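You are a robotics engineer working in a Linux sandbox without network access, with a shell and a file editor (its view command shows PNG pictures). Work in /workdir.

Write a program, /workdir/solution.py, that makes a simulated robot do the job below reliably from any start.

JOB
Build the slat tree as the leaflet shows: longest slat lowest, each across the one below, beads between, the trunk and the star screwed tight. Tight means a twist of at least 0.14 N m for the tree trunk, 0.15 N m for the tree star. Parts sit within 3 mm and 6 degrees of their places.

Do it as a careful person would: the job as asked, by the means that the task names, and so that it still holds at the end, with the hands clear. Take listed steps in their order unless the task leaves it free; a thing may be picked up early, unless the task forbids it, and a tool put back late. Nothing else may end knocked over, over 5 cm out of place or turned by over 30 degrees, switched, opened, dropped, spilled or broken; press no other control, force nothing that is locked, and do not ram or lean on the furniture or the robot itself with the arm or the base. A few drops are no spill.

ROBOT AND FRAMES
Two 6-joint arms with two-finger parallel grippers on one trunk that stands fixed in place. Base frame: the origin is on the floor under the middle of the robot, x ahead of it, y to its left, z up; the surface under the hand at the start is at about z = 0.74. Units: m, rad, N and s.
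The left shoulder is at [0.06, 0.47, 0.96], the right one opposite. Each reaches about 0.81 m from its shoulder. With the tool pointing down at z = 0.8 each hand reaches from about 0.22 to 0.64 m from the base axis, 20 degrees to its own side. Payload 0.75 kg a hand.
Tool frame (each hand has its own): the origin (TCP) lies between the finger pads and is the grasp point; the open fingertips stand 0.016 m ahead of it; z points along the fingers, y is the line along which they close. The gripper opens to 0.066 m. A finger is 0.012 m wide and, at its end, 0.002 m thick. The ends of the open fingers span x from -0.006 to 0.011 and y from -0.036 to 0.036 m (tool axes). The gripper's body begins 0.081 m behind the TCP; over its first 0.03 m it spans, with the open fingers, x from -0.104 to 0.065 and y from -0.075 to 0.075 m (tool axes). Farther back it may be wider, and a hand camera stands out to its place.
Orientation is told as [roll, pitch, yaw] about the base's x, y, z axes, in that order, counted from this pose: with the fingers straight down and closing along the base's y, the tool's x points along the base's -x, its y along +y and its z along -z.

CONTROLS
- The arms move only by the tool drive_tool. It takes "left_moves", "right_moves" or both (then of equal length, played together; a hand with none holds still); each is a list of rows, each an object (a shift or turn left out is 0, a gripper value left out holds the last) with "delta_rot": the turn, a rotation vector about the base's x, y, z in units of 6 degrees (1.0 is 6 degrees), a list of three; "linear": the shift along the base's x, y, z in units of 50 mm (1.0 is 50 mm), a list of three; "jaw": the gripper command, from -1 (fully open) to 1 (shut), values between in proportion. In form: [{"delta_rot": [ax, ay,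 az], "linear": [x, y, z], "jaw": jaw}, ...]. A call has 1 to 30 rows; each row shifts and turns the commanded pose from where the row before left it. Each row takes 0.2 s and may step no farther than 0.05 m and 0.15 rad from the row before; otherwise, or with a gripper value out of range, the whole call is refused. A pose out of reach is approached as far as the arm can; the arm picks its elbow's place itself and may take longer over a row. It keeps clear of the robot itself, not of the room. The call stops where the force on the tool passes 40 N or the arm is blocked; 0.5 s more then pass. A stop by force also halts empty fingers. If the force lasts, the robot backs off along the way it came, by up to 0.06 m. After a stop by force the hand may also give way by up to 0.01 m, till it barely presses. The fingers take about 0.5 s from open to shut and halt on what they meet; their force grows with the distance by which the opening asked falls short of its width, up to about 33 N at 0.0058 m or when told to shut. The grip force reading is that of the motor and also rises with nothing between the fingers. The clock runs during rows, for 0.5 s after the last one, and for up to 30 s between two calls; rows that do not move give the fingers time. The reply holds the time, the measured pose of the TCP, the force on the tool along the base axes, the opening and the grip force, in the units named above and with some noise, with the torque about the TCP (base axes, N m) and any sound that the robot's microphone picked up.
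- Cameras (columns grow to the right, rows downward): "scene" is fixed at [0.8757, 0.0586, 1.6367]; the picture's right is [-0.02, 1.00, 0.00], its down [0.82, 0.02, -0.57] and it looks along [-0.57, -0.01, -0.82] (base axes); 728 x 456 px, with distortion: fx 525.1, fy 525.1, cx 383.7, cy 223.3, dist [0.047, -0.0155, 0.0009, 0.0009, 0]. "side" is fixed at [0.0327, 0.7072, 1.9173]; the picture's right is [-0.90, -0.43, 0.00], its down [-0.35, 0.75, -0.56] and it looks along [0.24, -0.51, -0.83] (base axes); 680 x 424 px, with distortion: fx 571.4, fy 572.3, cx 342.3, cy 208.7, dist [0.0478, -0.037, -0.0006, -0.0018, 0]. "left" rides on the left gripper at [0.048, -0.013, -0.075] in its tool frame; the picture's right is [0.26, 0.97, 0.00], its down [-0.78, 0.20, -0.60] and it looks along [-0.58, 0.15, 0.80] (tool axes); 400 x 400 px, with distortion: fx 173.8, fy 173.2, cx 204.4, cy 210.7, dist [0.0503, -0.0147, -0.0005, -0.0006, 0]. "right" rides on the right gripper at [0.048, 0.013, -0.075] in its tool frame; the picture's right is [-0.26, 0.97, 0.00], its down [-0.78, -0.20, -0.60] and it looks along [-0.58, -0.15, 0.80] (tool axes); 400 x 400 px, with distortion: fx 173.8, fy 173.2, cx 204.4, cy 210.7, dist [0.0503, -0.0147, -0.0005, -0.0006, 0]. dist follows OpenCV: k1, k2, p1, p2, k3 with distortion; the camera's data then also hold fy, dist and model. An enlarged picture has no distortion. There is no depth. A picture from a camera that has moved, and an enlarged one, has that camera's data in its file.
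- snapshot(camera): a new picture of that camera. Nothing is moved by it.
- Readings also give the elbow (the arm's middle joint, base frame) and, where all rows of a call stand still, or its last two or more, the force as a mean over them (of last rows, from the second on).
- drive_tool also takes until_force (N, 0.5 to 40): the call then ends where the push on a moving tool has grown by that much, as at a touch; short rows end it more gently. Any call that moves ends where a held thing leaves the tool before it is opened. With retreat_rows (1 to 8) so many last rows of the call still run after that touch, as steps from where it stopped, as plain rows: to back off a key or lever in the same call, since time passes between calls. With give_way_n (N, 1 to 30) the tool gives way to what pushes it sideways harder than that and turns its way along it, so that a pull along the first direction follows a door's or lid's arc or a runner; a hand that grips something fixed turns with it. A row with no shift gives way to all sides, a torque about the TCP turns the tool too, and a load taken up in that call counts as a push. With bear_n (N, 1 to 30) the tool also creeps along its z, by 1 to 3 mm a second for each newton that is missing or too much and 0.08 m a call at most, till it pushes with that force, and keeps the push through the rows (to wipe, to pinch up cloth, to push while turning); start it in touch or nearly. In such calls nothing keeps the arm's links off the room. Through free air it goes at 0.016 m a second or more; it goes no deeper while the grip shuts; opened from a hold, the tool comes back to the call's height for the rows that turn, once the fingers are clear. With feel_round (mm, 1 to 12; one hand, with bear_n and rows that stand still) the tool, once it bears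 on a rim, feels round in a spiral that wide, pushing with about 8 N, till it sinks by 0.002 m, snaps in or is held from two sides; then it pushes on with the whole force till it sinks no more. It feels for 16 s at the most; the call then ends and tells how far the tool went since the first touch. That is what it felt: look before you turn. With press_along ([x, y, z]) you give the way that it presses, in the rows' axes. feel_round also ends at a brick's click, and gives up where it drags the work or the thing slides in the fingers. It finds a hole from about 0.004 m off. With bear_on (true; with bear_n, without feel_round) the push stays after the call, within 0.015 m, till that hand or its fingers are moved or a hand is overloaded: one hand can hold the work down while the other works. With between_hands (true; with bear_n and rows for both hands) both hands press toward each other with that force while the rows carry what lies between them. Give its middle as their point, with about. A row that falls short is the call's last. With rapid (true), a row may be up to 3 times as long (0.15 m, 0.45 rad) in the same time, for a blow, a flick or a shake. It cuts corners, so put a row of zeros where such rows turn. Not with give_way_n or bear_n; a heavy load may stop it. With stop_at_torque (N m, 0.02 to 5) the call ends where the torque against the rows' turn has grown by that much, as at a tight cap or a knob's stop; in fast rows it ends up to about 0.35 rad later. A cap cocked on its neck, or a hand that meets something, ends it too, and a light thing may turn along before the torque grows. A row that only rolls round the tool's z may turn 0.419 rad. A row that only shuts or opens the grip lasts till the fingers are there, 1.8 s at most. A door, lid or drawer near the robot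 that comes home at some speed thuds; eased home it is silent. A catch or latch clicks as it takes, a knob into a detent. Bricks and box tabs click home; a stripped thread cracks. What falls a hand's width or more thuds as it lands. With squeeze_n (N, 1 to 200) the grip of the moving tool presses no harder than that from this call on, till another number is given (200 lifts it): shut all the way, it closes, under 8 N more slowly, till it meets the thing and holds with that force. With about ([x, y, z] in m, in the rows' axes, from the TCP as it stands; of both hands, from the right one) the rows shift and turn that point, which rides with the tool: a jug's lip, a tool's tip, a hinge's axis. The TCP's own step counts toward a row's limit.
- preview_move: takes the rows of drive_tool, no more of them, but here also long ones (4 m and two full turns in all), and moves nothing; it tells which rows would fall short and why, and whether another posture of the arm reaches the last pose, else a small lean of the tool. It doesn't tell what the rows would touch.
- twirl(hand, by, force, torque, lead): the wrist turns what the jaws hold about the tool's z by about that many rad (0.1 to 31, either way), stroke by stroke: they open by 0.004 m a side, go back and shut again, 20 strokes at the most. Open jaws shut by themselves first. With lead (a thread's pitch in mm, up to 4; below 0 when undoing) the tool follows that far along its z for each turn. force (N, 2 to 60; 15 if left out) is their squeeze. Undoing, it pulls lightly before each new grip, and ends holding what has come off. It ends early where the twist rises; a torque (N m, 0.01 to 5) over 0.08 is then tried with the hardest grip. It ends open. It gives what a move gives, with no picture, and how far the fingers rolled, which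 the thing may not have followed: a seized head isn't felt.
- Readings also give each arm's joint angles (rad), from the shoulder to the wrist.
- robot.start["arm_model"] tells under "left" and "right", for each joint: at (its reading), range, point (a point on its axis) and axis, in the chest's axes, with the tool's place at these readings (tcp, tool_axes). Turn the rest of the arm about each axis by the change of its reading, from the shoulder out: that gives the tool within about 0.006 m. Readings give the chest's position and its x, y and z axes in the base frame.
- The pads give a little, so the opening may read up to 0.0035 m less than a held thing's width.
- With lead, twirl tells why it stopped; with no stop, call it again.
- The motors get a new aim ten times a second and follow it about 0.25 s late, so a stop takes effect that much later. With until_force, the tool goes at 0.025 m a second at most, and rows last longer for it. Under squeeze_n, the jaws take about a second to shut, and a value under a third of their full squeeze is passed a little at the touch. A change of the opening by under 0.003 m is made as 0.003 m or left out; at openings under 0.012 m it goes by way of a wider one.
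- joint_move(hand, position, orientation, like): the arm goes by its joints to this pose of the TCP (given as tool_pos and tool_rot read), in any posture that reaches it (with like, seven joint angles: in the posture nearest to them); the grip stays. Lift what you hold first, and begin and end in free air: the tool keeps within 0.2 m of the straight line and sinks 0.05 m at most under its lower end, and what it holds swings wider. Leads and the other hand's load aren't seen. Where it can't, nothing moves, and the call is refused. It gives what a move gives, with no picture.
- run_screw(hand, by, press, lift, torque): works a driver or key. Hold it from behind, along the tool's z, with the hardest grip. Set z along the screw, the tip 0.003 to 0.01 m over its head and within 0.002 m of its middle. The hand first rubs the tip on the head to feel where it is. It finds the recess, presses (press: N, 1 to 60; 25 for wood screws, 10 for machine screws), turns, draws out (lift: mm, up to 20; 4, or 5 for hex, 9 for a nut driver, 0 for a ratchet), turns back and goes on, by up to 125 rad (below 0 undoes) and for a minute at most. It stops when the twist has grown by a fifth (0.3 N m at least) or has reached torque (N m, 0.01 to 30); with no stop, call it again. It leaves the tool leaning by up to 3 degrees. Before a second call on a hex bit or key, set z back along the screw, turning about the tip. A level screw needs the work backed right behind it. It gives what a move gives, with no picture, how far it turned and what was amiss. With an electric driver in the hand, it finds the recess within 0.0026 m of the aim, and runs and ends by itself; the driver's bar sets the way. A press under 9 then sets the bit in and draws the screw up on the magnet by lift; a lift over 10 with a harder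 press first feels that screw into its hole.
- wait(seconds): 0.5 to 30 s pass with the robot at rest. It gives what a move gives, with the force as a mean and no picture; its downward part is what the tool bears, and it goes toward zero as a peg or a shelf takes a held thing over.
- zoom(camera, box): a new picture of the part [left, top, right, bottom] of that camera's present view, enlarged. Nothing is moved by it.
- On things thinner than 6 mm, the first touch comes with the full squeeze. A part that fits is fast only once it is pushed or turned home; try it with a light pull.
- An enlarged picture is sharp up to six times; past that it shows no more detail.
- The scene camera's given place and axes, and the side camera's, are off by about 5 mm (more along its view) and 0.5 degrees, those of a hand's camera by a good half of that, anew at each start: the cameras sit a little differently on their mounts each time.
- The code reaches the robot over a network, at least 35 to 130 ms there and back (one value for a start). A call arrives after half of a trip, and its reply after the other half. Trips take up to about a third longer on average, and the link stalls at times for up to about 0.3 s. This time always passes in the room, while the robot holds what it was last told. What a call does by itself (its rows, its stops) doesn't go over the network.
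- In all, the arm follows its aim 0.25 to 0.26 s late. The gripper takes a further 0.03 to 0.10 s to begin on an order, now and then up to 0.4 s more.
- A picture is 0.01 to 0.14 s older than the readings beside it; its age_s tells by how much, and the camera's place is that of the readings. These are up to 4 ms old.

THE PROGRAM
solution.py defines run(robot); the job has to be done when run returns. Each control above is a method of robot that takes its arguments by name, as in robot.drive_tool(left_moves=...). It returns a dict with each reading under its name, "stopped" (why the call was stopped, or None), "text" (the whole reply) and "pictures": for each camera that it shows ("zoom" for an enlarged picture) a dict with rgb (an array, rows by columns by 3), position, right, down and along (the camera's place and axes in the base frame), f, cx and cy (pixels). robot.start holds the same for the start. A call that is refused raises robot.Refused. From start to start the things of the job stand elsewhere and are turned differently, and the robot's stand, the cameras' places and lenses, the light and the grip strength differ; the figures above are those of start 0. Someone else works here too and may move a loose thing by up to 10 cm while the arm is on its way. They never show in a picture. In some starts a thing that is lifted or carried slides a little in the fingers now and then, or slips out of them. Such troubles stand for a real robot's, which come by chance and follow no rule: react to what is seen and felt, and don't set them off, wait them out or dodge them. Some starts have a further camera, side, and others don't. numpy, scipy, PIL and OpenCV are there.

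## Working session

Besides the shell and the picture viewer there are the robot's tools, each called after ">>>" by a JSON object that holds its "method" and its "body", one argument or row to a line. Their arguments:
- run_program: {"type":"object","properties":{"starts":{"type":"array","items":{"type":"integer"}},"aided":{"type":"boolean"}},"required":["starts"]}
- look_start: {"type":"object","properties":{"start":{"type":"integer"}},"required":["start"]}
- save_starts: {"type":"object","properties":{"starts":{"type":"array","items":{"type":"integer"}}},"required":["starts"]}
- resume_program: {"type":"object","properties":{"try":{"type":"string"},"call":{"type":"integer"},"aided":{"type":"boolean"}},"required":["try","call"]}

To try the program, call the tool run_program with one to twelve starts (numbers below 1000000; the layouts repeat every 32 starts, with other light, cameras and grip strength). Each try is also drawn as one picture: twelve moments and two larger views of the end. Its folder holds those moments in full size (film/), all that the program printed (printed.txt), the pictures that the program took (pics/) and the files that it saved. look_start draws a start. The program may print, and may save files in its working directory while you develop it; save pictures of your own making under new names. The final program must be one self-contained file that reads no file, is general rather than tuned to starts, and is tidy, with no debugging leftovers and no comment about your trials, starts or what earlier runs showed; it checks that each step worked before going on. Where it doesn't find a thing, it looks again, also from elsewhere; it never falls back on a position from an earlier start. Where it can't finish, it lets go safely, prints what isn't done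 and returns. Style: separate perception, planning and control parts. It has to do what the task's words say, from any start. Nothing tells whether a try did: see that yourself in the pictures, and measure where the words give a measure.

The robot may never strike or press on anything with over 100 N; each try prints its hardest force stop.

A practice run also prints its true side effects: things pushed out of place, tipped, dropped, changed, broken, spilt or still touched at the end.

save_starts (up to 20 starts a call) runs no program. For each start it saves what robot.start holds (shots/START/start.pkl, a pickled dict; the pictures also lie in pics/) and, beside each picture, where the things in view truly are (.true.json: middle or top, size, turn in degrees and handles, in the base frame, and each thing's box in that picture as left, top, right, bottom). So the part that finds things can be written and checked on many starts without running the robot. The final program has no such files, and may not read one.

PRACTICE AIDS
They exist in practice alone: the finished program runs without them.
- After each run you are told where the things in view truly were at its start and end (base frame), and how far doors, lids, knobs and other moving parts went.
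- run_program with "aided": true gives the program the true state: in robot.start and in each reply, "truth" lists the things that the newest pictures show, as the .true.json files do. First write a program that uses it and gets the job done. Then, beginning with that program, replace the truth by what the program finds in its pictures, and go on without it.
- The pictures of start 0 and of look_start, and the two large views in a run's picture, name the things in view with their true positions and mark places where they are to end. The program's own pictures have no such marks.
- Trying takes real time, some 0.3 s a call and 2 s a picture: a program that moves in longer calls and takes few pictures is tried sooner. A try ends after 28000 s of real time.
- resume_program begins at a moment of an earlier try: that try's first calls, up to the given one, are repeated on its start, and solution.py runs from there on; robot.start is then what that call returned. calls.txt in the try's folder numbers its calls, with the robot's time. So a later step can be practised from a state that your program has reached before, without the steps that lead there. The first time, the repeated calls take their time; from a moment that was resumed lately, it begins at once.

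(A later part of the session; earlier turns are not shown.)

```bash
cd /workdir; ls; cat dev/opt.py; df -h . | tail -1; wc -l src/*; cat src/60_job*
```

```text
dev
pics
runs
shots
solution.py
src
start0
/dev/vda        252G   37G   45G  46% /
   149 src/10_geometry.py
   171 src/20_shapes.py
   303 src/30_estimate.py
   310 src/32_filter.py
    63 src/34_hand.py
   360 src/36_scene.py
   165 src/40_space.py
   355 src/42_plan.py
   159 src/50_control.py
   306 src/54_skills.py
   450 src/60_job.py
  2791 total


# ======================================================================================
# The job
# ======================================================================================

LAYERS = [layer for length in SLAT_LENGTHS for layer in (('slat', length), ('bead', 0))][:-1]
TOP = len(LAYERS) - 1
PATIENCE = 7                # setbacks in one step
RESISTING = 0.28            # N m as read at the collar, with the arm's friction; less will do once strokes fall short of it
STAR_DRAG = 1.5 * DEG       # the star turns the top slat clockwise as it comes tight
BEAD_DROP = 4 * MM          # a bead is let go this far over its seat, so that the fingers can't drag the slat below


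class Job:
    """Takes whichever step is next by the state of the tree, so that a setback only means looking again."""

    def __init__(self, robot):
        self.robot, self.world = robot, Filter()
        self.hands = self.world.hands = [Hand(robot, self.world, name) for name in ('left', 'right')]
        self.left, self.right = self.hands
        self.scene = Scene(robot, self.world)
        self.planner = Planner(self.scene)
        self.skills = Skills(self.scene, self.planner)
        self.base = self.stance = None
        self.finished = set()       # parts that are placed or tight, and checks that are passed
        self.setbacks, self.squarings, self.troubled = Counter(), Counter(), False

    def run(self):
        while self.steps_left() and self.setbacks[self.steps_left()[0][0]] < PATIENCE:
            name, step = self.steps_left()[0]
            self.skills.dazzled = self.setbacks[name] > 2
            if self.troubled or self.table_changed():
                step = partial(self.recover, self.setbacks[name])
            self.troubled = not self.attempt(name, step)
        any(self.attempt('clear the hands', self.clear_hands) for _ in range(3))
        left = [name for name, _ in self.steps_left()]
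        print('Not done: ' + '; '.join(left) if left else 'The tree is built.')

    def attempt(self, name, step):
        try:
            step()
            return True
        except Exception as trouble:
            print(f'To {name}: {trouble}')
            self.setbacks[name] += 1
            return False

    def table_changed(self):
        """Whether a thing on the table seems to be gone, and the hands are free to look into that."""
        return not any(hand.way_out for hand in self.hands) and any(thing.absences > 2 for thing in self.world.things if not thing.parent)

    def recover(self, setbacks):
        """Backs out, takes a load aside or, if that didn't help, lays it down, and looks again."""
        for hand in self.hands:
            hand.leave()
        for hand in self.hands:
            if hand.load():
                self.put_aside(hand, keep=setbacks % 3 != 2 and hand.load().credit > 0)
        self.look_again()

    # The state of the tree

    def riders(self, thing, *kinds):
        return [rider for rider in self.world.things if thing and rider.parent is thing and rider.kind in kinds]

    @property
    def trunk(self):
        return next(iter(self.riders(self.base, 'trunk')), None)

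    @property
    def stack(self):
        return sorted(self.riders(self.trunk, 'slat', 'bead'), key=lambda part: part.local[2, 3])

    @property
    def star(self):
        return next(iter(self.riders(self.trunk, 'star')), None)

    def tip(self):
        return self.trunk.above(TRUNK_HEIGHT)

    def seat(self):
        """The height on the trunk at which the next part comes to rest."""
        return self.stack[-1].local[2, 3] + HOLDS[self.stack[-1].kind][3] if self.stack else COLLAR_HEIGHT

    def square_yaws(self, k):
        """A slat's headings if square to the lowest slat and to the one below. It is set between, so that errors don't add up."""
        ideal = heading(self.stack[0].pose()) + k // 2 * np.pi / 2
        lead = STAR_DRAG if k == TOP and self.star not in self.finished else 0
        return ideal + lead + np.array([0, wrap(heading(self.stack[k - 2].pose()) + np.pi / 2 - ideal, np.pi)])

    def askew(self, k):
        """The turns that would bring a slat to each of these headings."""
        yaws = self.square_yaws(k)
        return wrap(yaws[0] - heading(self.stack[k].pose()), np.pi) + yaws - yaws[0]

    def needs_squaring(self, k, extra=0.0):
        """The top slat gets the least leeway, as the star will turn it a little. Each try at a slat adds some."""
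        leeway = ((1.9 if k == TOP else 2.4) + 0.35 * self.squarings[k]) * DEG + extra
        return not any(hand.load() for hand in self.hands) and self.squarings[k] < 7 and np.abs(self.askew(k)).max() > leeway

    def steps_left(self):
        stack, done = self.stack, self.finished
        steps = [('look round', 'survey' in done, self.survey),
                 ('set the base within reach', self.base in done and self.base in self.world.things, self.place_base),
                 ('put the trunk on the base', self.trunk, self.set_trunk),
                 ('screw the trunk tight', self.trunk in done, self.screw_trunk)]
        for k, (kind, _) in enumerate(LAYERS):
            steps.append((f'thread {kind} {k // 2 + 1}', k < len(stack), self.add_layer))
            if kind == 'slat' and k:
                across = self.star or (k < len(stack) and not self.needs_squaring(k))
                steps.append((f'set slat {k // 2 + 1} across', across, partial(self.square, k)))
        steps += [('check the slats', 'slats' in done or self.setbacks['check the slats'] > 2, self.check_slats),
                  ('put the star on', self.star, self.set_star),
                  ('screw the star tight', self.star in done, self.screw_star), ('check the tree', 'tree' in done, self.check_tree)]
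        return [(name, step) for name, is_done, step in steps if not is_done]

    # Looking

    def park(self):
        for hand in self.hands:
            hand.leave()
        for hand in self.hands:
            if not hand.load():
                self.skills.travel(hand, self.planner.parking(hand))

    def look_from_afar(self):
        views = {name: self.scene.snapshot(name) for name in self.scene.fixed}
        for view in views.values():
            self.scene.take_stock(view)
        for point in ((0.38, -0.17), (0.38, 0.17), (0.55, -0.1), (0.55, 0.2)):
            view = self.scene.close_up('scene', np.r_[point, TABLE_Z], 0.19)
            if view:
                self.scene.take_stock(view)
        self.scene.note_clutter(views['scene'])

    def look_round(self, tour, enough=lambda: False):
        """Each empty hand in turn shows its camera the table from several sides, till enough is found."""
        for hand in self.hands:
            if not hand.load() and not enough():
                self.park()
                hand.grip(FULL_GAP)
                for pose in self.planner.viewpoints(hand, tour):
                    self.skills.travel(hand, pose)
                    self.scene.take_stock(self.scene.snapshot(hand.name))
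                    if enough():
                        break
                self.park()

    def survey(self):
        for name in self.scene.fixed:
            self.scene.take_stock(View(self.scene.cameras[name], self.robot.start['pictures'][name]))
        self.park()
        self.look_from_afar()
        self.scene.release()
        self.look_round(SHORT_TOUR)
        self.finished.add('survey')

    def locate_tree(self):
        """Makes sure of the place and heading of what has been built so far."""
        base = self.base
        self.world.loosen(base, spread(1, 3))
        views = [view for view in (self.scene.close_up(name, base.above(0.1), 0.19) for name in self.scene.fixed) if view]
        if self.scene.measure(views, base)[base] < 1:
            any(self.scene.relocate(view, base, 0.12) for view in views)
        if self.scene.trace_slats(views, base)[base] < 1 and self.trunk in self.finished:
            raise Setback('the tree is not to be seen')
        self.planner.work_spot = base.place()[:2]

    def inspect_top(self):
        """A loose trunk or star may have come off its pin, and a part that was lost may have gone over it."""
        for part in (self.star, self.trunk):
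            if part and part not in self.finished:
                if self.scene.watch(self.scene.cameras, part.above(HOLDS[part.kind][3] / 2), 0.6 * HOLDS[part.kind][3], part)[part] < 0:
                    self.world.forget(part)
        if not self.trunk:
            kind, length, pin, height = 'trunk', 0, self.base, STUD_TOP - 8 * MM
        elif len(self.stack) < len(LAYERS):
            kind, length, pin, height = *LAYERS[len(self.stack)], self.trunk, self.seat()
        else:
            kind, length, pin, height = 'star', 0, self.trunk, TRUNK_HEIGHT - 9 * MM
        if not self.star and not any(hand.load() for hand in self.hands) and pin in self.finished:
            options = [(frame((0, 0, height), turn_z(yaw)), ON_PIN, length) for yaw in (ANY_YAW[:12] if kind in SKEWS else [0])]
            views = [self.scene.close_up(name, pin.above(height + HOLDS[kind][3] / 2), 0.11) for name in self.scene.cameras]
            part = next(filter(None, (self.scene.adopt(view, kind, options, pin) for view in views if view)), None)
            if part and sum(self.scene.measure([view])[part] for view in views) < 1:      # from above, a lower slat can feign it
                self.world.forget(part)

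    def look_again(self):
        self.park()
        if self.trunk:
            self.locate_tree()
        if self.base in self.world.things:
            self.inspect_top()
        self.look_from_afar()
        for thing in self.world.things:
            thing.absences = 0

    def find(self, kind, length=0):
        """The part of a kind that a hand holds, else the one that lies nearest to the work."""
        def candidates():
            held = [hand.load() for hand in self.hands if hand.load() and hand.load().kind == kind]
            loose = [thing for thing in self.scene.loose(kind, length) if thing.credit > 0]
            spot = self.planner.work_spot
            return held or sorted(loose, key=lambda thing: (
                len(thing.witnesses) < 2, self.planner.tried[thing], norm(thing.place()[:2] - spot) if kind == 'bead' else 0))

        for tour in (SHORT_TOUR, LONG_TOUR):
            self.look_round(tour, candidates)
        if not candidates():
            raise Setback(f'no {kind} is to be seen')
        return candidates()[0]

    # Fetching

    def fetch(self, thing, target, hands):
        """Ends with the thing in a hand that can bring it to the target, if need be by way of the table."""
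        for _ in range(3):
            if thing.parent is None:
                grasp = self.planner.grasp_for(thing, target, hands)
                self.planner.tried.update([thing, grasp and (thing, grasp.style)])
                if grasp is None:
                    self.draw_out(thing)
                    raise Setback(f'the {thing.kind} was out of reach')
                self.skills.make_way(Body(grasp.hand, grasp.opening), grasp.approach(), np.r_[self.planner.work_spot, TABLE_Z])
                self.skills.pick(grasp)
            hand = next(hand for hand in self.hands if hand.load() is thing)
            if not target or (hand in hands and self.planner.lowering(hand, thing, thing.local, target)[0] < np.inf):
                return hand
            self.put_aside(hand, target, hands)
        raise Setback(f'no grasp of the {thing.kind} serves')

    def draw_out(self, thing):
        """Rakes a slat or a bead away from the deck, once the parts in its way are laid aside."""
        if thing.kind not in ('slat', 'bead') or thing.place()[0] > 0.25 or thing.credit < 2:
            return
        way = np.vstack([thing.balls() + np.r_[share * Rake.WAY, 0] for share in np.linspace(0, 1.2, 5)])
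        self.scene.clutter = np.vstack([self.scene.clutter, way])
        for other in self.scene.all('slat') + self.scene.all('bead'):
            if other.parent is None and other.place()[0] > thing.place()[0] and clearances(other.balls(), way).min() < 5 * MM:
                self.put_aside(self.fetch(other, None, self.hands))
        rake = self.planner.raking(thing)
        if rake:
            self.skills.make_way(Body(rake.hand, rake.opening), rake.approach(), np.r_[self.planner.work_spot, TABLE_Z])
            self.skills.draw(rake)

    def put_aside(self, hand, target=None, hands=(), keep=False):
        load = hand.load()
        place = self.planner.resting_place(hand, load, load.local, target, hands)
        if place is None and not keep:
            raise Setback(f'there is no place to lay the {load.kind} down')
        if place:
            (self.skills.carry_over if keep else self.skills.set_down)(hand, place)

    def hold_base(self, hand, stance=None):
        """Has a hand press on the base, in a given stance or in the best one."""
        if hand.way_out and stance in (None, self.stance):
            return self.skills.check_hold(hand, self.base)
        hand.leave()
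        stances = [stance] if stance else [(hand, *option[1:]) for option in self.planner.presses(hand, self.base)]
        if not stances:
            raise Setback('there is no room to hold the base')
        self.stance = stances[0]
        self.skills.hold_down(hand, self.base, *self.stance[1:])

    # The leaflet's steps

    def place_base(self):
        base = self.find('base')
        if base.parent is None:
            self.planner.choose_work_spot(base)
        for thing in self.planner.in_the_way():
            if base.parent:
                self.put_aside(self.fetch(base, None, self.hands))
            self.put_aside(self.fetch(thing, None, self.hands))
        spot = np.r_[self.planner.work_spot, TABLE_Z]
        if base.parent or norm(base.place() - spot) > 3 * MM:
            target = Target(spot.copy)
            self.skills.set_down(self.fetch(base, target, self.hands), target)
        self.base = base
        self.finished.add(base)

    def collar_plan(self):
        """A stance in which one hand holds the base, and the other hand's stroke on the collar."""
        stances = [(hand, *option[1:]) for hand in self.hands for option in self.planner.presses(hand, self.base)[:16:2]]
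        for hand, yaw, lean in [self.stance] + stances:
            rivals = Body(hand, PRESS_GAP).balls(hand.joints_for(press_pose(self.base, yaw, lean)))
            stroke = self.planner.collar_stroke(hand.other(), self.base, self.trunk, rivals)
            if stroke:
                return (hand, yaw, lean), stroke
        raise Setback("there is no room to reach the trunk's collar")

    def mount(self, part, pin, height):
        self.world.reset(part, frame((0, 0, height), turn_z(heading(part.pose()) - heading(pin.pose()))), pin, ON_PIN * (1, 1, 1, 1, 1, 0.3))

    def set_on(self, part, pin, height):
        """Lets a threaded part down on its pin. Held from above, it gets a first turn and stays in the fingers."""
        target = Target(lambda: pin.above(height), spared=self.world.family(self.base), upright=part.kind == 'star', screwed=True)
        hand = self.fetch(part, target, [self.right])
        if pin is self.base:
            self.hold_base(self.left)
            self.skills.check_load(hand)
        self.skills.thread(hand, target, pin, 2.5 * MM)
        self.hold_base(self.left)
        from_above = slant(part.local) < 8 * DEG
        self.mount(part, pin, height - min(target.sunk(part), 7 * MM))      # any more is a slide in the fingers
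        hand.way_out = [shifted(hand.pose(), 55 * MM * UP)]
        if not from_above:
            hand.leave()
        elif part.kind == 'trunk':
            self.skills.spin(hand, 2.5)
        else:
            self.skills.stroke(hand, part, 2.5)

    def take_hold(self, grasp, period):
        """Has the fingers shut on a part that is to be turned, with the wrist wound back."""
        self.hold_base(self.left)
        if grasp.hand.way_out:
            grasp.hand.opening = grasp.opening
            self.skills.regrip(grasp, self.base, period)
            self.skills.check_hold(self.left, self.base)
        else:
            self.skills.approach(grasp)
            if not grasp.hand.holds(grasp.width):
                raise Setback(f'the fingers missed the {grasp.thing.kind}')

    def set_trunk(self):
        self.set_on(self.find('trunk'), self.base, STUD_TOP)

    def screw_trunk(self):
        trunk, hand = self.trunk, self.right
        grasp = Grasp(hand, trunk, hand.azimuth(trunk.place()) + 2.5 - heading(trunk.pose()), 0)
        resisted = False
        for _ in range(10):
            self.world.loosen(trunk, spread(0.1, 0, 1))
            self.scene.watch([self.left.name], trunk.above(COLLAR_HEIGHT / 2), 40 * MM, self.base)
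            if trunk.local[2, 3] < BASE_HEIGHT + (5 if resisted else 0.7) * MM:
                break
            self.take_hold(grasp, 5.1)
            grasp.opening, resisted = 18 * MM, self.skills.spin(hand, 2.55)
        hand.leave()
        stance, stroke = self.collar_plan()
        holder = stance[0]
        holder.other().leave()
        least, twists = RESISTING - 0.03 * self.setbacks['screw the trunk tight'], []
        while sum(twist > least for twist in twists) < 2:       # the first stroke that is resisted may only have seated it
            if len(twists) > 7:
                raise Setback('the trunk is not tight yet')
            self.hold_base(holder, stance)
            twists.append(self.skills.wrench(holder.other(), self.base, *stroke))
        self.finished.add(trunk)
        holder.leave()

    def add_layer(self):
        k, seat = len(self.stack), self.seat()
        part = self.find(*LAYERS[k])
        if k == 0:
            yaws = self.planner.first_heading(self.left, self.base, part, self.tip()) + ANY_YAW[::6]
        else:
            yaws = self.square_yaws(k).mean() + ANY_YAW[::12] if part.kind == 'slat' else ANY_YAW
        depth = TRUNK_HEIGHT - seat - BEAD_DROP * (part.kind == 'bead')
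        target = Target(self.tip, yaws, depth, self.world.family(self.base))
        hand = self.fetch(part, target, self.hands)
        self.skills.thread(hand, target, self.trunk, 5 * MM)
        self.mount(part, self.trunk, seat)
        try:
            hand.leave()
            self.world.loosen(self.base, spread(0.7))
            self.scene.watch([hand.other().name], part.place(), max(0.6 * part.length, 40 * MM), part)
            self.skills.sight(hand, part, part.place, 0)
        except Setback:
            self.world.forget(part)
            raise

    def square(self, first):
        """Sets a slat across the one below or, while the fingers can't get at it, a higher one that lies askew."""
        self.measure_slats()
        if not self.needs_squaring(first):
            return
        for k in filter(self.needs_squaring, range(first, len(self.stack), 2)):
            angle = self.askew(k).mean()
            grasp = self.planner.squaring(self.stack[k], np.clip(angle, -10 * DEG, 10 * DEG), self.world.family(self.base))
            if grasp:
                self.squarings[k] += 1 if abs(angle) < 12 * DEG else 0.25
                return self.turn_slat(k, grasp)
        self.squarings[first] += 1

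    def turn_slat(self, k, grasp):
        """The fingers turn a threaded slat as they shut on it. What lies on it may turn along."""
        self.skills.make_way(Body(grasp.hand, grasp.opening), grasp.approach(), self.tip())
        self.skills.approach(grasp)
        if grasp.hand.holds(grasp.width):
            turned = frame(axes=turn_z(wrap(heading(grasp.hand.pose()) - heading(grasp.thing.pose()), np.pi)))
            for part in self.stack[k:]:
                part.local = part.local @ turned
        grasp.hand.leave()
        self.measure_slats()

    def measure_slats(self):
        self.world.loosen(self.base, spread(0.7))
        for slat in self.stack[::2]:
            self.world.loosen(slat, spread(0.2, 3))
        return self.scene.trace_slats(self.scene.close_ups(self.scene.cameras, self.trunk.above(0.1), 0.13), self.base)

    def check_slats(self):
        verdicts = self.measure_slats()
        if any(verdicts[slat] < 0 for slat in self.stack[::2]):
            raise Setback('not all slats are to be seen in their places')
        self.finished.add('slats')

    def set_star(self):
        self.set_on(self.find('star'), self.trunk, TRUNK_HEIGHT)
        self.squarings[TOP] = 0

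    def screw_star(self):
        """Half a turn at a time. If the top slat is jolted askew, the star is set along it, so that the fingers can get by."""
        star, slat, hand = self.star, self.stack[TOP], self.right
        for _ in range(24):
            grasp = min((Grasp(hand, star, yaw, 0) for yaw in (0, np.pi)), key=lambda grasp: abs(hand.joints_for(grasp.pose())[5] + 1.2))
            grasp.opening, grasp.hover = FULL_GAP, 52 * MM
            self.take_hold(grasp, np.pi)
            self.measure_slats()
            if self.needs_squaring(TOP, 1.2 * DEG):
                self.squarings[TOP] += 0.5
                self.skills.swivel(hand, star, heading(slat.pose()))
                self.park()
                self.square(TOP)
            elif self.skills.stroke(hand, star, 2.4):
                self.finished.add(star)
                return
        raise Setback('the star does not come tight')

    def check_tree(self):
        self.park()
        self.locate_tree()
        self.check_slats()
        if any(np.abs(self.askew(k)).max() > 6 * DEG for k in range(2, len(LAYERS), 2)):
            raise Setback('a slat is not square to the others')
        self.finished.add('tree')

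    def clear_hands(self):
        for hand in self.hands:
            hand.leave()
            if hand.load():
                self.put_aside(hand)
        self.park()


def run(robot):
    Job(robot).run()
```

```bash
cd /workdir; cat src/36_scene.py; cat src/34_hand.py
```

```text
# ======================================================================================
# Perception, 3: finding the kit's parts
# ======================================================================================

SHAPES = {'bead': bead_shape, 'base': base_shape, 'trunk': trunk_shape, 'star': star_shape, 'holder': holder_shape}
ZONE = np.array([[0.13, -0.42], [0.80, 0.42]])      # the part of the room that is searched
MOUNTING = spread(5, 0.5, 8, 0.5)                   # of a fixed camera
ON_TABLE = spread(3, 5, 0.1, 0.05)
IN_POCKET = spread(1.5, 15, 0.3, 0.7)
ON_PIN = spread(0.3, 10, 1.5, 0.7)
ASTRAY = spread(3, 12, 1, 1)
SLID = np.r_[np.array([3, 0.3, 3]) * MM, np.array([0.5, 8.0, 0.5]) * DEG]       # between the pads, in tool axes
WRENCHED = np.r_[np.array([9, 1, 9]) * MM, np.array([4, 24, 3]) * DEG]
# A part that lies on its side, its underside facing along x.
ON_SIDE = {'bead': frame((BEAD_HEIGHT / 2, 0, BEAD_RADIUS), turn_y(-90 * DEG)),
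           'trunk': frame((93 * MM, 0, 15 * MM), turn_y(-94 * DEG)),
           'star': frame((33 * MM, 0, 11 * MM), turn_y(-95 * DEG) @ turn_z(90 * DEG))}
PROPPED = frame((91 * MM, 0, BASE_HEIGHT + 16 * MM), turn_y(-102 * DEG))        # the trunk with its collar on the base


class Blob:
    """A patch of one colour, laid on a level: its middle, length, width and direction."""

    def __init__(self, view, contour, z):
        pixels = contour[:, 0].astype(float)
        middle, sides, angle = cv2.minAreaRect(view.on_level(pixels, z)[:, :2].astype(np.float32) / MM)
        self.middle = np.array(middle) * MM
        ray = np.r_[self.middle, z] - view.camera.place()
        self.pixel = norm(ray) / view.lens.focal[0]
        self.length, self.width = max(sides) * MM + self.pixel, min(sides) * MM + self.pixel
        self.yaw = angle * DEG + (np.pi / 2 if sides[1] > sides[0] else 0)
        self.smear = ray[:2] / max(-ray[2], 0.01)     # how far a unit of height is thrown along the level
        self.whole = view.lens.shows(pixels, 2).all()

    def smear_along(self, yaw):
        return abs(self.smear @ [np.cos(yaw), np.sin(yaw)])


def blobs(view, mask, z):
    contours = cv2.findContours(mask.astype(np.uint8), cv2.RETR_EXTERNAL, cv2.CHAIN_APPROX_SIMPLE)[0]
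    found = [Blob(view, contour, z) for contour in contours if len(contour) >= 3]
    return [blob for blob in found if blob.whole and norm(blob.smear) < 2
            and (blob.middle > ZONE[0]).all() and (blob.middle < ZONE[1]).all()]


def resting(place, yaw=0.0, rise=0.0):
    return frame((place[0], place[1], TABLE_Z + rise), turn_z(yaw))


def slat_guesses(view, free):
    """Pieces of green are joined across a known thing that may hide what is between, such as the trunk."""
    green = (view.maps['green'] > 0.45) & free
    joined = cv2.morphologyEx(green.astype(np.uint8), cv2.MORPH_CLOSE, cv2.getStructuringElement(cv2.MORPH_ELLIPSE, (25, 25))) > 0
    for blob in blobs(view, green | (joined & ~free), TABLE_Z + SLAT_HEIGHT / 2):
        length = blob.length - 0.7 * SLAT_HEIGHT * blob.smear_along(blob.yaw)
        width = blob.width - SLAT_HEIGHT * blob.smear_along(blob.yaw + np.pi / 2)
        if abs(width - SLAT_WIDTH) < 9 * MM:
            yield [(resting(blob.middle, blob.yaw), ON_TABLE, size) for size in SLAT_LENGTHS
                   if abs(size - 4 * MM - length) < 8 * MM + 0.06 * size]


def bead_guesses(view, free):
    for blob in blobs(view, (view.maps['red'] > 0.5) & free, TABLE_Z + BEAD_HEIGHT / 2):
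        if 12 * MM < blob.width < 27 * MM and 16 * MM < blob.length < (27 + 18 * norm(blob.smear)) * MM:
            yield [(resting(blob.middle), ON_TABLE, 0)] + [
                (resting(blob.middle - 3 * MM * blob.smear, yaw) @ ON_SIDE['bead'], spread(3, 15, 0.1), 0) for yaw in np.arange(6) * 30 * DEG]


def base_guesses(view, free):
    """The stone has no colour of its own, so each brass speck is tried as its stud."""
    red, green, blue = np.moveaxis(np.log(view.smooth + 6), -1, 0)
    brass = np.where(red > green - 0.02, np.minimum(green - blue, 3 * (2 * green - red - blue) + 0.2), 0)
    for blob in blobs(view, (brass > 0.2) & free, TABLE_Z + (BASE_HEIGHT + STUD_TOP) / 2):
        if 3 * MM < blob.width < 13 * MM and blob.length < (14 + 15 * norm(blob.smear)) * MM:
            around = np.r_[blob.middle, TABLE_Z + BASE_HEIGHT] + rings([(35 * MM, 0)], 16)
            if view.paint('stone', view.pixels(around)).mean() > 0.5:
                yield [(resting(blob.middle), ON_TABLE, 0)]


def holder_guesses(view, free):
    """The trunk and the star cut the board's picture, so it is sought as a rectangle, not as a patch."""
    step = 4 * MM
    grid = np.stack(np.meshgrid(*[np.arange(*ends, step) for ends in ZONE.T], indexing='ij'), -1)
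    pixels = view.pixels(np.dstack([grid, np.full(grid.shape[:2], TABLE_Z + 10 * MM)]))
    wood = view.paint('wood', pixels) * view.lens.shows(pixels) * sample(free.astype(np.float32), pixels)
    offsets, yaws = np.stack(np.meshgrid(*[np.arange(-26, 27) * step] * 2, indexing='ij'), -1), np.arange(0, np.pi, 6 * DEG)
    scores = []
    for yaw in yaws:
        outside = (np.abs(offsets @ turn_z(yaw)[:2, :2]) - [75 * MM, 30 * MM]).max(-1)
        core, ring = outside < 0, (outside > 8 * MM) & (outside < 22 * MM)
        scores.append(cv2.filter2D(wood, -1, (core / core.sum() - 2 * ring / ring.sum()).astype(np.float32)))
    k, i, j = np.unravel_index(np.argmax(scores), np.shape(scores))
    if scores[k][i, j] > 0.25:
        yield [(resting(grid[i, j], yaws[k]), spread(5, 5, 0.1, 0.05), 0)]


def best_by_colour(view, pieces, pose, reach, span):
    """Shifts a pose within a reach and turns it within a span, till its solids lie best on their colours."""
    steps = np.arange(-reach, reach + 1 * MM, 4 * MM)
    places = pose[:3, 3] + np.stack(np.meshgrid(steps, steps, [0]), -1).reshape(-1, 3)
    yaws = np.arange(0, span, 5 * DEG)
    scores = np.zeros((len(yaws), len(places)))
    blur = 2.5 * MM * view.lens.focal[0] / norm(pose[:3, 3] - view.camera.place())
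    for solid, solid_pose in pieces:
        corners = solid.coarse[np.linspace(0, len(solid.coarse) - 1, 8).astype(int)]
        points = carry(solid_pose, solid.middle + 0.7 * (corners - solid.middle)) - pose[:3, 3]
        paint = cv2.GaussianBlur(view.maps[solid.paint], (0, 0), blur)
        for k, yaw in enumerate(yaws):
            scores[k] += sample(paint, view.pixels(places[:, None] + points @ turn_z(yaw).T)).sum(1)
    k, i = np.unravel_index(scores.argmax(), scores.shape)
    return frame(places[i], turn_z(yaws[k]) @ pose[:3, :3])


def stray_guesses(view, free, kind):
    """The star or the trunk out of its pocket, standing or lying where there is yellow."""
    solids = [piece for piece in SHAPES[kind]() if isinstance(piece, Solid)]
    for attitude, height in [(np.eye(4), solids[-1].middle[2]), (ON_SIDE[kind], 7 * MM)] + [(PROPPED, 17 * MM)] * (kind == 'trunk'):
        for blob in blobs(view, (view.maps['yellow'] > 0.4) & free, TABLE_Z + height):
            if (18 * MM < blob.width < 65 * MM and 35 * MM < blob.length < 0.12) if kind == 'star' else blob.length > 8 * blob.width > 0.02:
                middle = resting(blob.middle)
                best = best_by_colour(view, [(solid, middle @ attitude) for solid in solids], middle, 36 * MM, 2 * np.pi)
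                yield best @ attitude


class Scene:
    """What is known of the room, and the means to learn more from the cameras."""

    def __init__(self, robot, world):
        self.robot, self.world, self.footprints, self.clutter = robot, world, {}, np.zeros((0, 4))
        self.cameras = {hand.name: hand.camera for hand in world.hands}
        self.fixed = [name for name in robot.start['pictures'] if name not in self.cameras]
        for name in self.fixed:
            picture = robot.start['pictures'][name]
            deviations = spread(0.5, 0.1, 8, 0.05) if name == 'scene' else 1.5 * MOUNTING
            self.cameras[name] = world.enter(Camera(name, world.allot(deviations), given_pose(picture), None, picture))

    def release(self):
        """From afar a camera's errors can't be told from the parts' looks, so the scene camera is first taken as given."""
        self.world.shake(self.cameras['scene'], MOUNTING)
        for camera in (self.cameras[name] for name in self.fixed if name != 'scene'):
            self.world.loosen(camera, 1.5 * MOUNTING)
        for thing in self.world.things:
            self.world.loosen(thing, spread(0.5, 0.3))

    def marks(self):
        """Points of the table on which parts have lain; with too few, also a patch under the hands."""
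        marks = list(self.footprints.values())
        return np.vstack(marks if len(marks) > 3 else marks + [[(0.35, -0.2), (0.35, 0.2), (0.42, 0)]])

    def all(self, kind):
        return [thing for thing in self.world.things if thing.kind == kind]

    def loose(self, kind, length=0.0):
        """The things of a kind that lie about, the best confirmed first."""
        return sorted((thing for thing in self.all(kind) if thing.length == length and thing.parent is None),
                      key=lambda thing: -thing.credit)

    def snapshot(self, name):
        return View(self.cameras[name], self.robot.snapshot(camera=name)['pictures'][name])

    def close_up(self, name, point, radius):
        """An enlarged view of a ball, or None where that camera doesn't face it."""
        camera = self.cameras[name]
        seen = carry(inverse(camera.pose()), point)
        middle = camera.lens.pixels(seen)
        if seen[2] < 0.03 or not camera.lens.shows(middle, 8):
            return None
        half = max(radius * camera.lens.focal[0] * norm(seen) / seen[2] ** 2, camera.lens.size.max() / 16)
        box = np.clip([middle - half, middle + half], 0, camera.lens.size).ravel()
        return View(camera, self.robot.zoom(camera=name, box=box.tolist())['pictures']['zoom'])

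    def study(self, view):
        """Fits what is known to a view and tells how well each thing showed. If most are amiss, it may be the camera."""
        def count(sightings):
            known = [sighting for thing, sighting in sightings.items() if thing.parent is None and len(thing.witnesses) > 1]
            return sum(sighting.seen for sighting in known), sum(sighting.missing for sighting in known)

        for thing in self.world.things:
            self.world.loosen(thing, spread(0.05, 0.03))
        before = self.world.state()
        sightings = self.world.update(view, self.world.things)
        seen, missing = count(sightings)
        if missing > max(seen, 2):
            after, carrier = self.world.state(), view.camera.parent
            self.world.restore(before)
            columns = carrier.parent.columns if carrier else view.camera.columns
            self.world.covariance[columns, columns] += (ArmNode.SPREAD / 2 if carrier else MOUNTING) ** 2
            again = self.world.update(view, self.world.things)
            if count(again)[0] > max(seen + 1, 2 * count(again)[1]):
                return again
            self.world.restore(after)
        return sightings

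    def refit(self, views, sightings, thing, slack):
        """Gives slack to a thing that is amiss in a view, and keeps the outcome if the views together gain by it."""
        family, state = self.world.family(thing), self.world.state()
        before = {view: [sightings[view][member] for member in family] for view in views}
        amiss = [view for view in views if sightings[view][thing].amiss or verdict(before[view]) < 0]
        if amiss:
            self.world.loosen(thing, slack)
            after = {view: self.world.update(view, family) for view in amiss + [view for view in views if view not in amiss]}
            gain = sum(after[view][member].merit - sightings[view][member].merit for view in views for member in family)
            if gain > 11 and any(convincing(before[view], after[view].values()) for view in amiss):
                for view in views:
                    sightings[view].update(after[view])
            else:
                self.world.restore(state)

    def measure(self, views, *wanted):
        """Studies views of one moment. Gives a verdict on each thing with what rides on it; one that bears it out will do.

        A camera's own hand's load, and wanted things with all that they are joined to, get slack if they are amiss.
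        """
        views, roots = [view for view in views if view], [thing.root() for thing in wanted]
        sightings = {view: self.study(view) for view in views}
        for thing, sighting in (item for view in views for item in sightings[view].items()):
            thing.absences = 0 if sighting.seen else thing.absences + (sighting.points >= 15 and sighting.share < 0.25)
        for thing in self.world.things:
            if thing.root() in roots or (thing.held() and any(thing.parent is view.camera.parent for view in views)):
                for slack in [SLID / 3, SLID, WRENCHED] if thing.held() else [ON_PIN] if thing.mounted() else [spread(5, 5)]:
                    self.refit(views, sightings, thing, slack)
        verdicts = {thing: [0] + [verdict(sightings[view][member] for member in self.world.family(thing)) for view in views]
                    for thing in self.world.things}
        return {thing: max(values) or min(values) for thing, values in verdicts.items()}

    def close_ups(self, names, point, radius):
        """Enlarged views from the cameras whose way to a point isn't barred by an arm."""
        around = point + rings([(radius / 3, -radius / 3), (radius / 3, radius / 3)], 4)
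        return [self.close_up(name, point, radius) for name in names if self.world.behind_arms(self.cameras[name], around).mean() <= 0.5]

    def watch(self, names, point, radius, *wanted):
        return self.measure(self.close_ups(names, point, radius), *wanted)

    def relocate(self, view, thing, reach):
        """Seeks a thing, with all that rides on it, at any heading within some reach. Tells whether it is there."""
        family, state = self.world.family(thing), self.world.state()
        pieces = [(solid, member.pose()) for member in family for solid in member.solids if solid.paint != 'stone']
        self.world.reset(thing, best_by_colour(view, pieces, thing.local, reach, np.pi), None, ON_TABLE)
        found = verdict(self.world.update(view, family).values()) > 0
        if not found:
            self.world.restore(state)
        return found

    def choose_pose(self, views, thing, changes):
        """Makes that one of several changes to a thing's pose which the views bear out best; in doubt, the first."""
        def merit(local):
            thing.local = local
            return max(25, sum(self.world.trial(view, thing)[0].merit for view in views if view))

        thing.local = max([thing.local @ change for change in changes], key=merit)

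    def lengthen(self, view, slat):
        """A shadow can feign a slat's end. So one that is amiss is taken for longer if it then shows well from end to end."""
        def fit(length, local):
            slat.reshape(slat_shape(length), length)
            slat.local = local
            return self.world.trial(view, slat)[0]

        own = slat.length, slat.local
        longer = [(length, slat.local @ frame((side * (length - slat.length) / 2, 0, 0)))
                  for length in SLAT_LENGTHS if length > slat.length for side in (-1, 1)]
        for option in longer:
            sighting = fit(*option)
            if sighting.ends == 2 and not sighting.amiss and sighting.share > 0.8:
                return self.world.loosen(slat, ON_TABLE)
        fit(*own)

    def trace_slats(self, views, base):
        """Measures the tree. A slat that doesn't show where it was may have been spun, and is tried at all headings."""
        verdicts = self.measure(views, base)
        spun = [part for part in self.world.family(base) if part.kind == 'slat' and verdicts[part] < 0]
        for slat in spun + spun[:-1]:
            self.world.loosen(slat, spread(0, 5))
            self.choose_pose(views, slat, [frame(axes=turn_z(yaw)) for yaw in np.arange(12) * 15 * DEG])
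        return self.measure(views, base) if spun else verdicts

    def trace_rod(self, names, trunk):
        """Finds how far the trunk has slid down in the fingers, which only views from the side can tell."""
        views = self.close_ups(names, trunk.above(COLLAR_HEIGHT), 70 * MM)
        self.world.loosen(trunk, np.r_[12 * MM * np.abs(trunk.local[:3, 2]), 0, 0, 0])
        self.choose_pose(views, trunk, [frame((0, 0, -slide * MM)) for slide in (0, 10, 20, 30)])
        self.measure(views, trunk)

    def take_stock(self, view):
        """Drops loose things that a view doesn't bear out, and adds those that it shows anew."""
        sightings = self.study(view)
        for thing, sighting in sightings.items():
            if sighting.seen and sighting.amiss and thing.kind == 'slat' and thing.parent is None:
                self.lengthen(view, thing)
            if sighting.seen:
                thing.credit = min(thing.credit + 1, 3)
                thing.witnesses.add(view.camera)
                if len(thing.witnesses) > 1 and thing.parent is None:
                    self.footprints[thing] = thing.balls()[:, :2]
            elif sighting.missing:
                gone = sighting.share < 0.25 and view.camera in thing.witnesses
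                thing.credit -= 2 if gone or len(thing.witnesses) < 2 else 0.5
            if thing.credit <= 0 and thing.parent is None and len(self.world.family(thing)) == 1:
                self.world.forget(thing)
        free = self.unexplained(view, [thing for thing, sighting in sightings.items() if not sighting.missing])
        for kind, guesses in (('holder', holder_guesses), ('base', base_guesses), ('slat', slat_guesses), ('bead', bead_guesses)):
            if kind in ('slat', 'bead') or not any(thing.credit > 1 for thing in self.all(kind)):
                for options in guesses(view, free):
                    self.adopt(view, kind, options, least=0.55 if kind == 'holder' else 0.7)
        for holder in self.loose('holder')[:1]:
            for kind, seat in (('star', STAR_SEAT), ('trunk', TRUNK_SEAT)):
                pockets = [(holder.pose() @ frame((side * POCKET_OFFSET, 0, seat)), IN_POCKET, 0) for side in (-1, 1)]
                if not self.all(kind) and not self.adopt(view, kind, pockets, least=0.55) and holder.credit > 2:
                    any(self.adopt(view, kind, [(pose, ASTRAY, 0)]) for pose in stray_guesses(view, free, kind) if not self.in_base(kind, pose))

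    def in_base(self, kind, pose):
        return any(clearances(carry_balls(pose, balls_of(kind, 0)), base.balls()).min() < -11 * MM for base in self.all('base'))

    def note_clutter(self, view):
        """Keeps, as balls on the table, whatever has a colour and is no part of the kit."""
        grid = np.stack(np.meshgrid(*[np.arange(*ends, 8 * MM) for ends in ZONE.T], [TABLE_Z + 8 * MM]), -1).reshape(-1, 3)
        pixels = view.pixels(grid)
        colours = sample(view.smooth, pixels)
        strange = sample(self.unexplained(view, self.world.things).astype(np.float32), pixels) > 0.9
        strange &= view.lens.shows(pixels) & (np.ptp(colours, axis=1) > 0.3 * colours.max(1) + 8)
        self.clutter = np.c_[grid[strange], np.full(strange.sum(), 8 * MM)]

    @staticmethod
    def unexplained(view, things):
        mask = np.ones(view.rgb.shape[:2], np.uint8)
        for thing in things:
            for solid in thing.solids:
                seen = carry(inverse(view.camera.pose()) @ thing.pose(), solid.coarse)
                if seen[:, 2].min() > 0.02:
                    cv2.fillConvexPoly(mask, cv2.convexHull(view.lens.pixels(seen).round().astype(np.int32)), 0)
        return cv2.erode(mask, np.ones((5, 5), np.uint8)) > 0

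    def add(self, view, kind, parent, pose, deviations, length):
        shape = slat_shape(length) if kind == 'slat' else SHAPES[kind]()
        thing = self.world.enter(Thing(kind, shape, self.world.allot(np.zeros(6)), pose, parent, length))
        if parent is None:
            self.world.sight(thing, view.camera)
        self.world.loosen(thing, deviations)
        return thing

    def adopt(self, view, kind, options, parent=None, least=0.7):
        """Tries guesses at one thing, each a pose, its spread and a length. Keeps and gives the best, if any fits."""
        best = None
        for pose, deviations, length in options:
            thing = self.add(view, kind, parent, pose, deviations, length)
            sighting, thing.local = self.world.trial(view, thing)
            share = sighting.share - 0.08 * thing.lying()
            if sighting.points >= 12 and share > least and (kind != 'slat' or thing.mounted() or sighting.ends == 2):
                best, least = (thing.local, deviations, length), share
            self.world.forget(thing)
            if least > 0.92:
                break
        if best is None:
            return None
        thing = self.add(view, kind, parent, *best)
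        thing.witnesses.add(view.camera)
        self.world.update(view, [thing])
        return thing

class HandModel:
    """What is known of one hand: the arm's errors, the tool, its camera and its fingers."""

    PLAY = spread(0.5, 0.15, 0.5, 0.15)     # what the arm's model leaves unexplained

    def __init__(self, world, name, start):
        chest = frame(start['chest position'], np.array(start['chest axes'], float).T)
        model = start['arm_model'][name]
        self.world, self.name, self.gap = world, name, FULL_GAP
        self.side = 1 if name == 'left' else -1
        self.chain = Chain(model, chest)
        self.arm = world.enter(ArmNode(world.allot(ArmNode.SPREAD), self.chain))
        self.tool = world.enter(Node(world.allot(self.PLAY), np.eye(4), self.arm))
        self.fingers = [Thing('finger', finger_shape(side), None, np.eye(4), self.tool) for side in (-1, 1)]
        self.reading = None
        self.take_reply(start)
        picture = start['pictures'][name]
        mount = inverse(self.reading) @ given_pose(picture)
        self.camera = world.enter(Camera(name, world.allot(spread(2.5, 0.4, 3.5, 0.4)), mount, self.tool, picture))

    def take_reply(self, reply):
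        axes = Rotation.from_euler('xyz', reply[self.name + '_tool_rot']).as_matrix() @ POINTING_DOWN
        reading = frame(reply[self.name + '_tool_pos'], axes)
        if self.reading is not None:
            self.fade_play(inverse(self.reading) @ reading)
        self.reading, self.arm.read, self.gap = reading, self.chain.joints(reading), reply[self.name + '_finger_gap']
        for side, finger in zip((-1, 1), self.fingers):
            finger.local = frame((0, side * self.gap / 2, 0))

    def fade_play(self, step):
        """The farther the tool has gone, the less is left of what was learnt about its play."""
        way = max(0.0, norm(step[:3, 3]) + 0.15 * norm(turn_vector(step[:3, :3])) - 0.7 * MM)
        kept, columns, play = np.exp(-way / 0.12), self.tool.columns, self.tool.local
        self.tool.local = frame(kept * play[:3, 3], turn(kept * turn_vector(play[:3, :3])))
        self.world.covariance[columns] *= kept
        self.world.covariance[:, columns] *= kept
        self.world.loosen(self.tool, self.PLAY * np.sqrt(1 - kept ** 2))

    def body_balls(self, q):
        """Balls (x, y, z, radius) that fill the arm and the hand without its fingers."""
        elbow, wrist, _, _ = self.chain.links(q)
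        share = np.linspace(0, 1, 7)[:, None]
        links = np.vstack([self.chain.shoulder + share * (elbow - self.chain.shoulder), elbow + share * (wrist - elbow)])
        return np.vstack([np.c_[links, np.full(len(links), 45 * MM)], carry_balls(self.arm.true_pose(q), PALM_BALLS)])

    def pose(self):
        return self.tool.pose()

    def joints_for(self, pose):
        return self.arm.joints_for(pose @ inverse(self.tool.local))

    def azimuth(self, point):
        return float(np.arctan2(point[1] - self.chain.shoulder[1], point[0] - self.chain.shoulder[0]))

    def distance(self, point):
        return norm((point - self.chain.shoulder)[:2])

    def load(self):
        return next((thing for thing in self.world.things if thing.parent is self.tool), None)

    def other(self):
        return next(hand for hand in self.world.hands if hand is not self)
```

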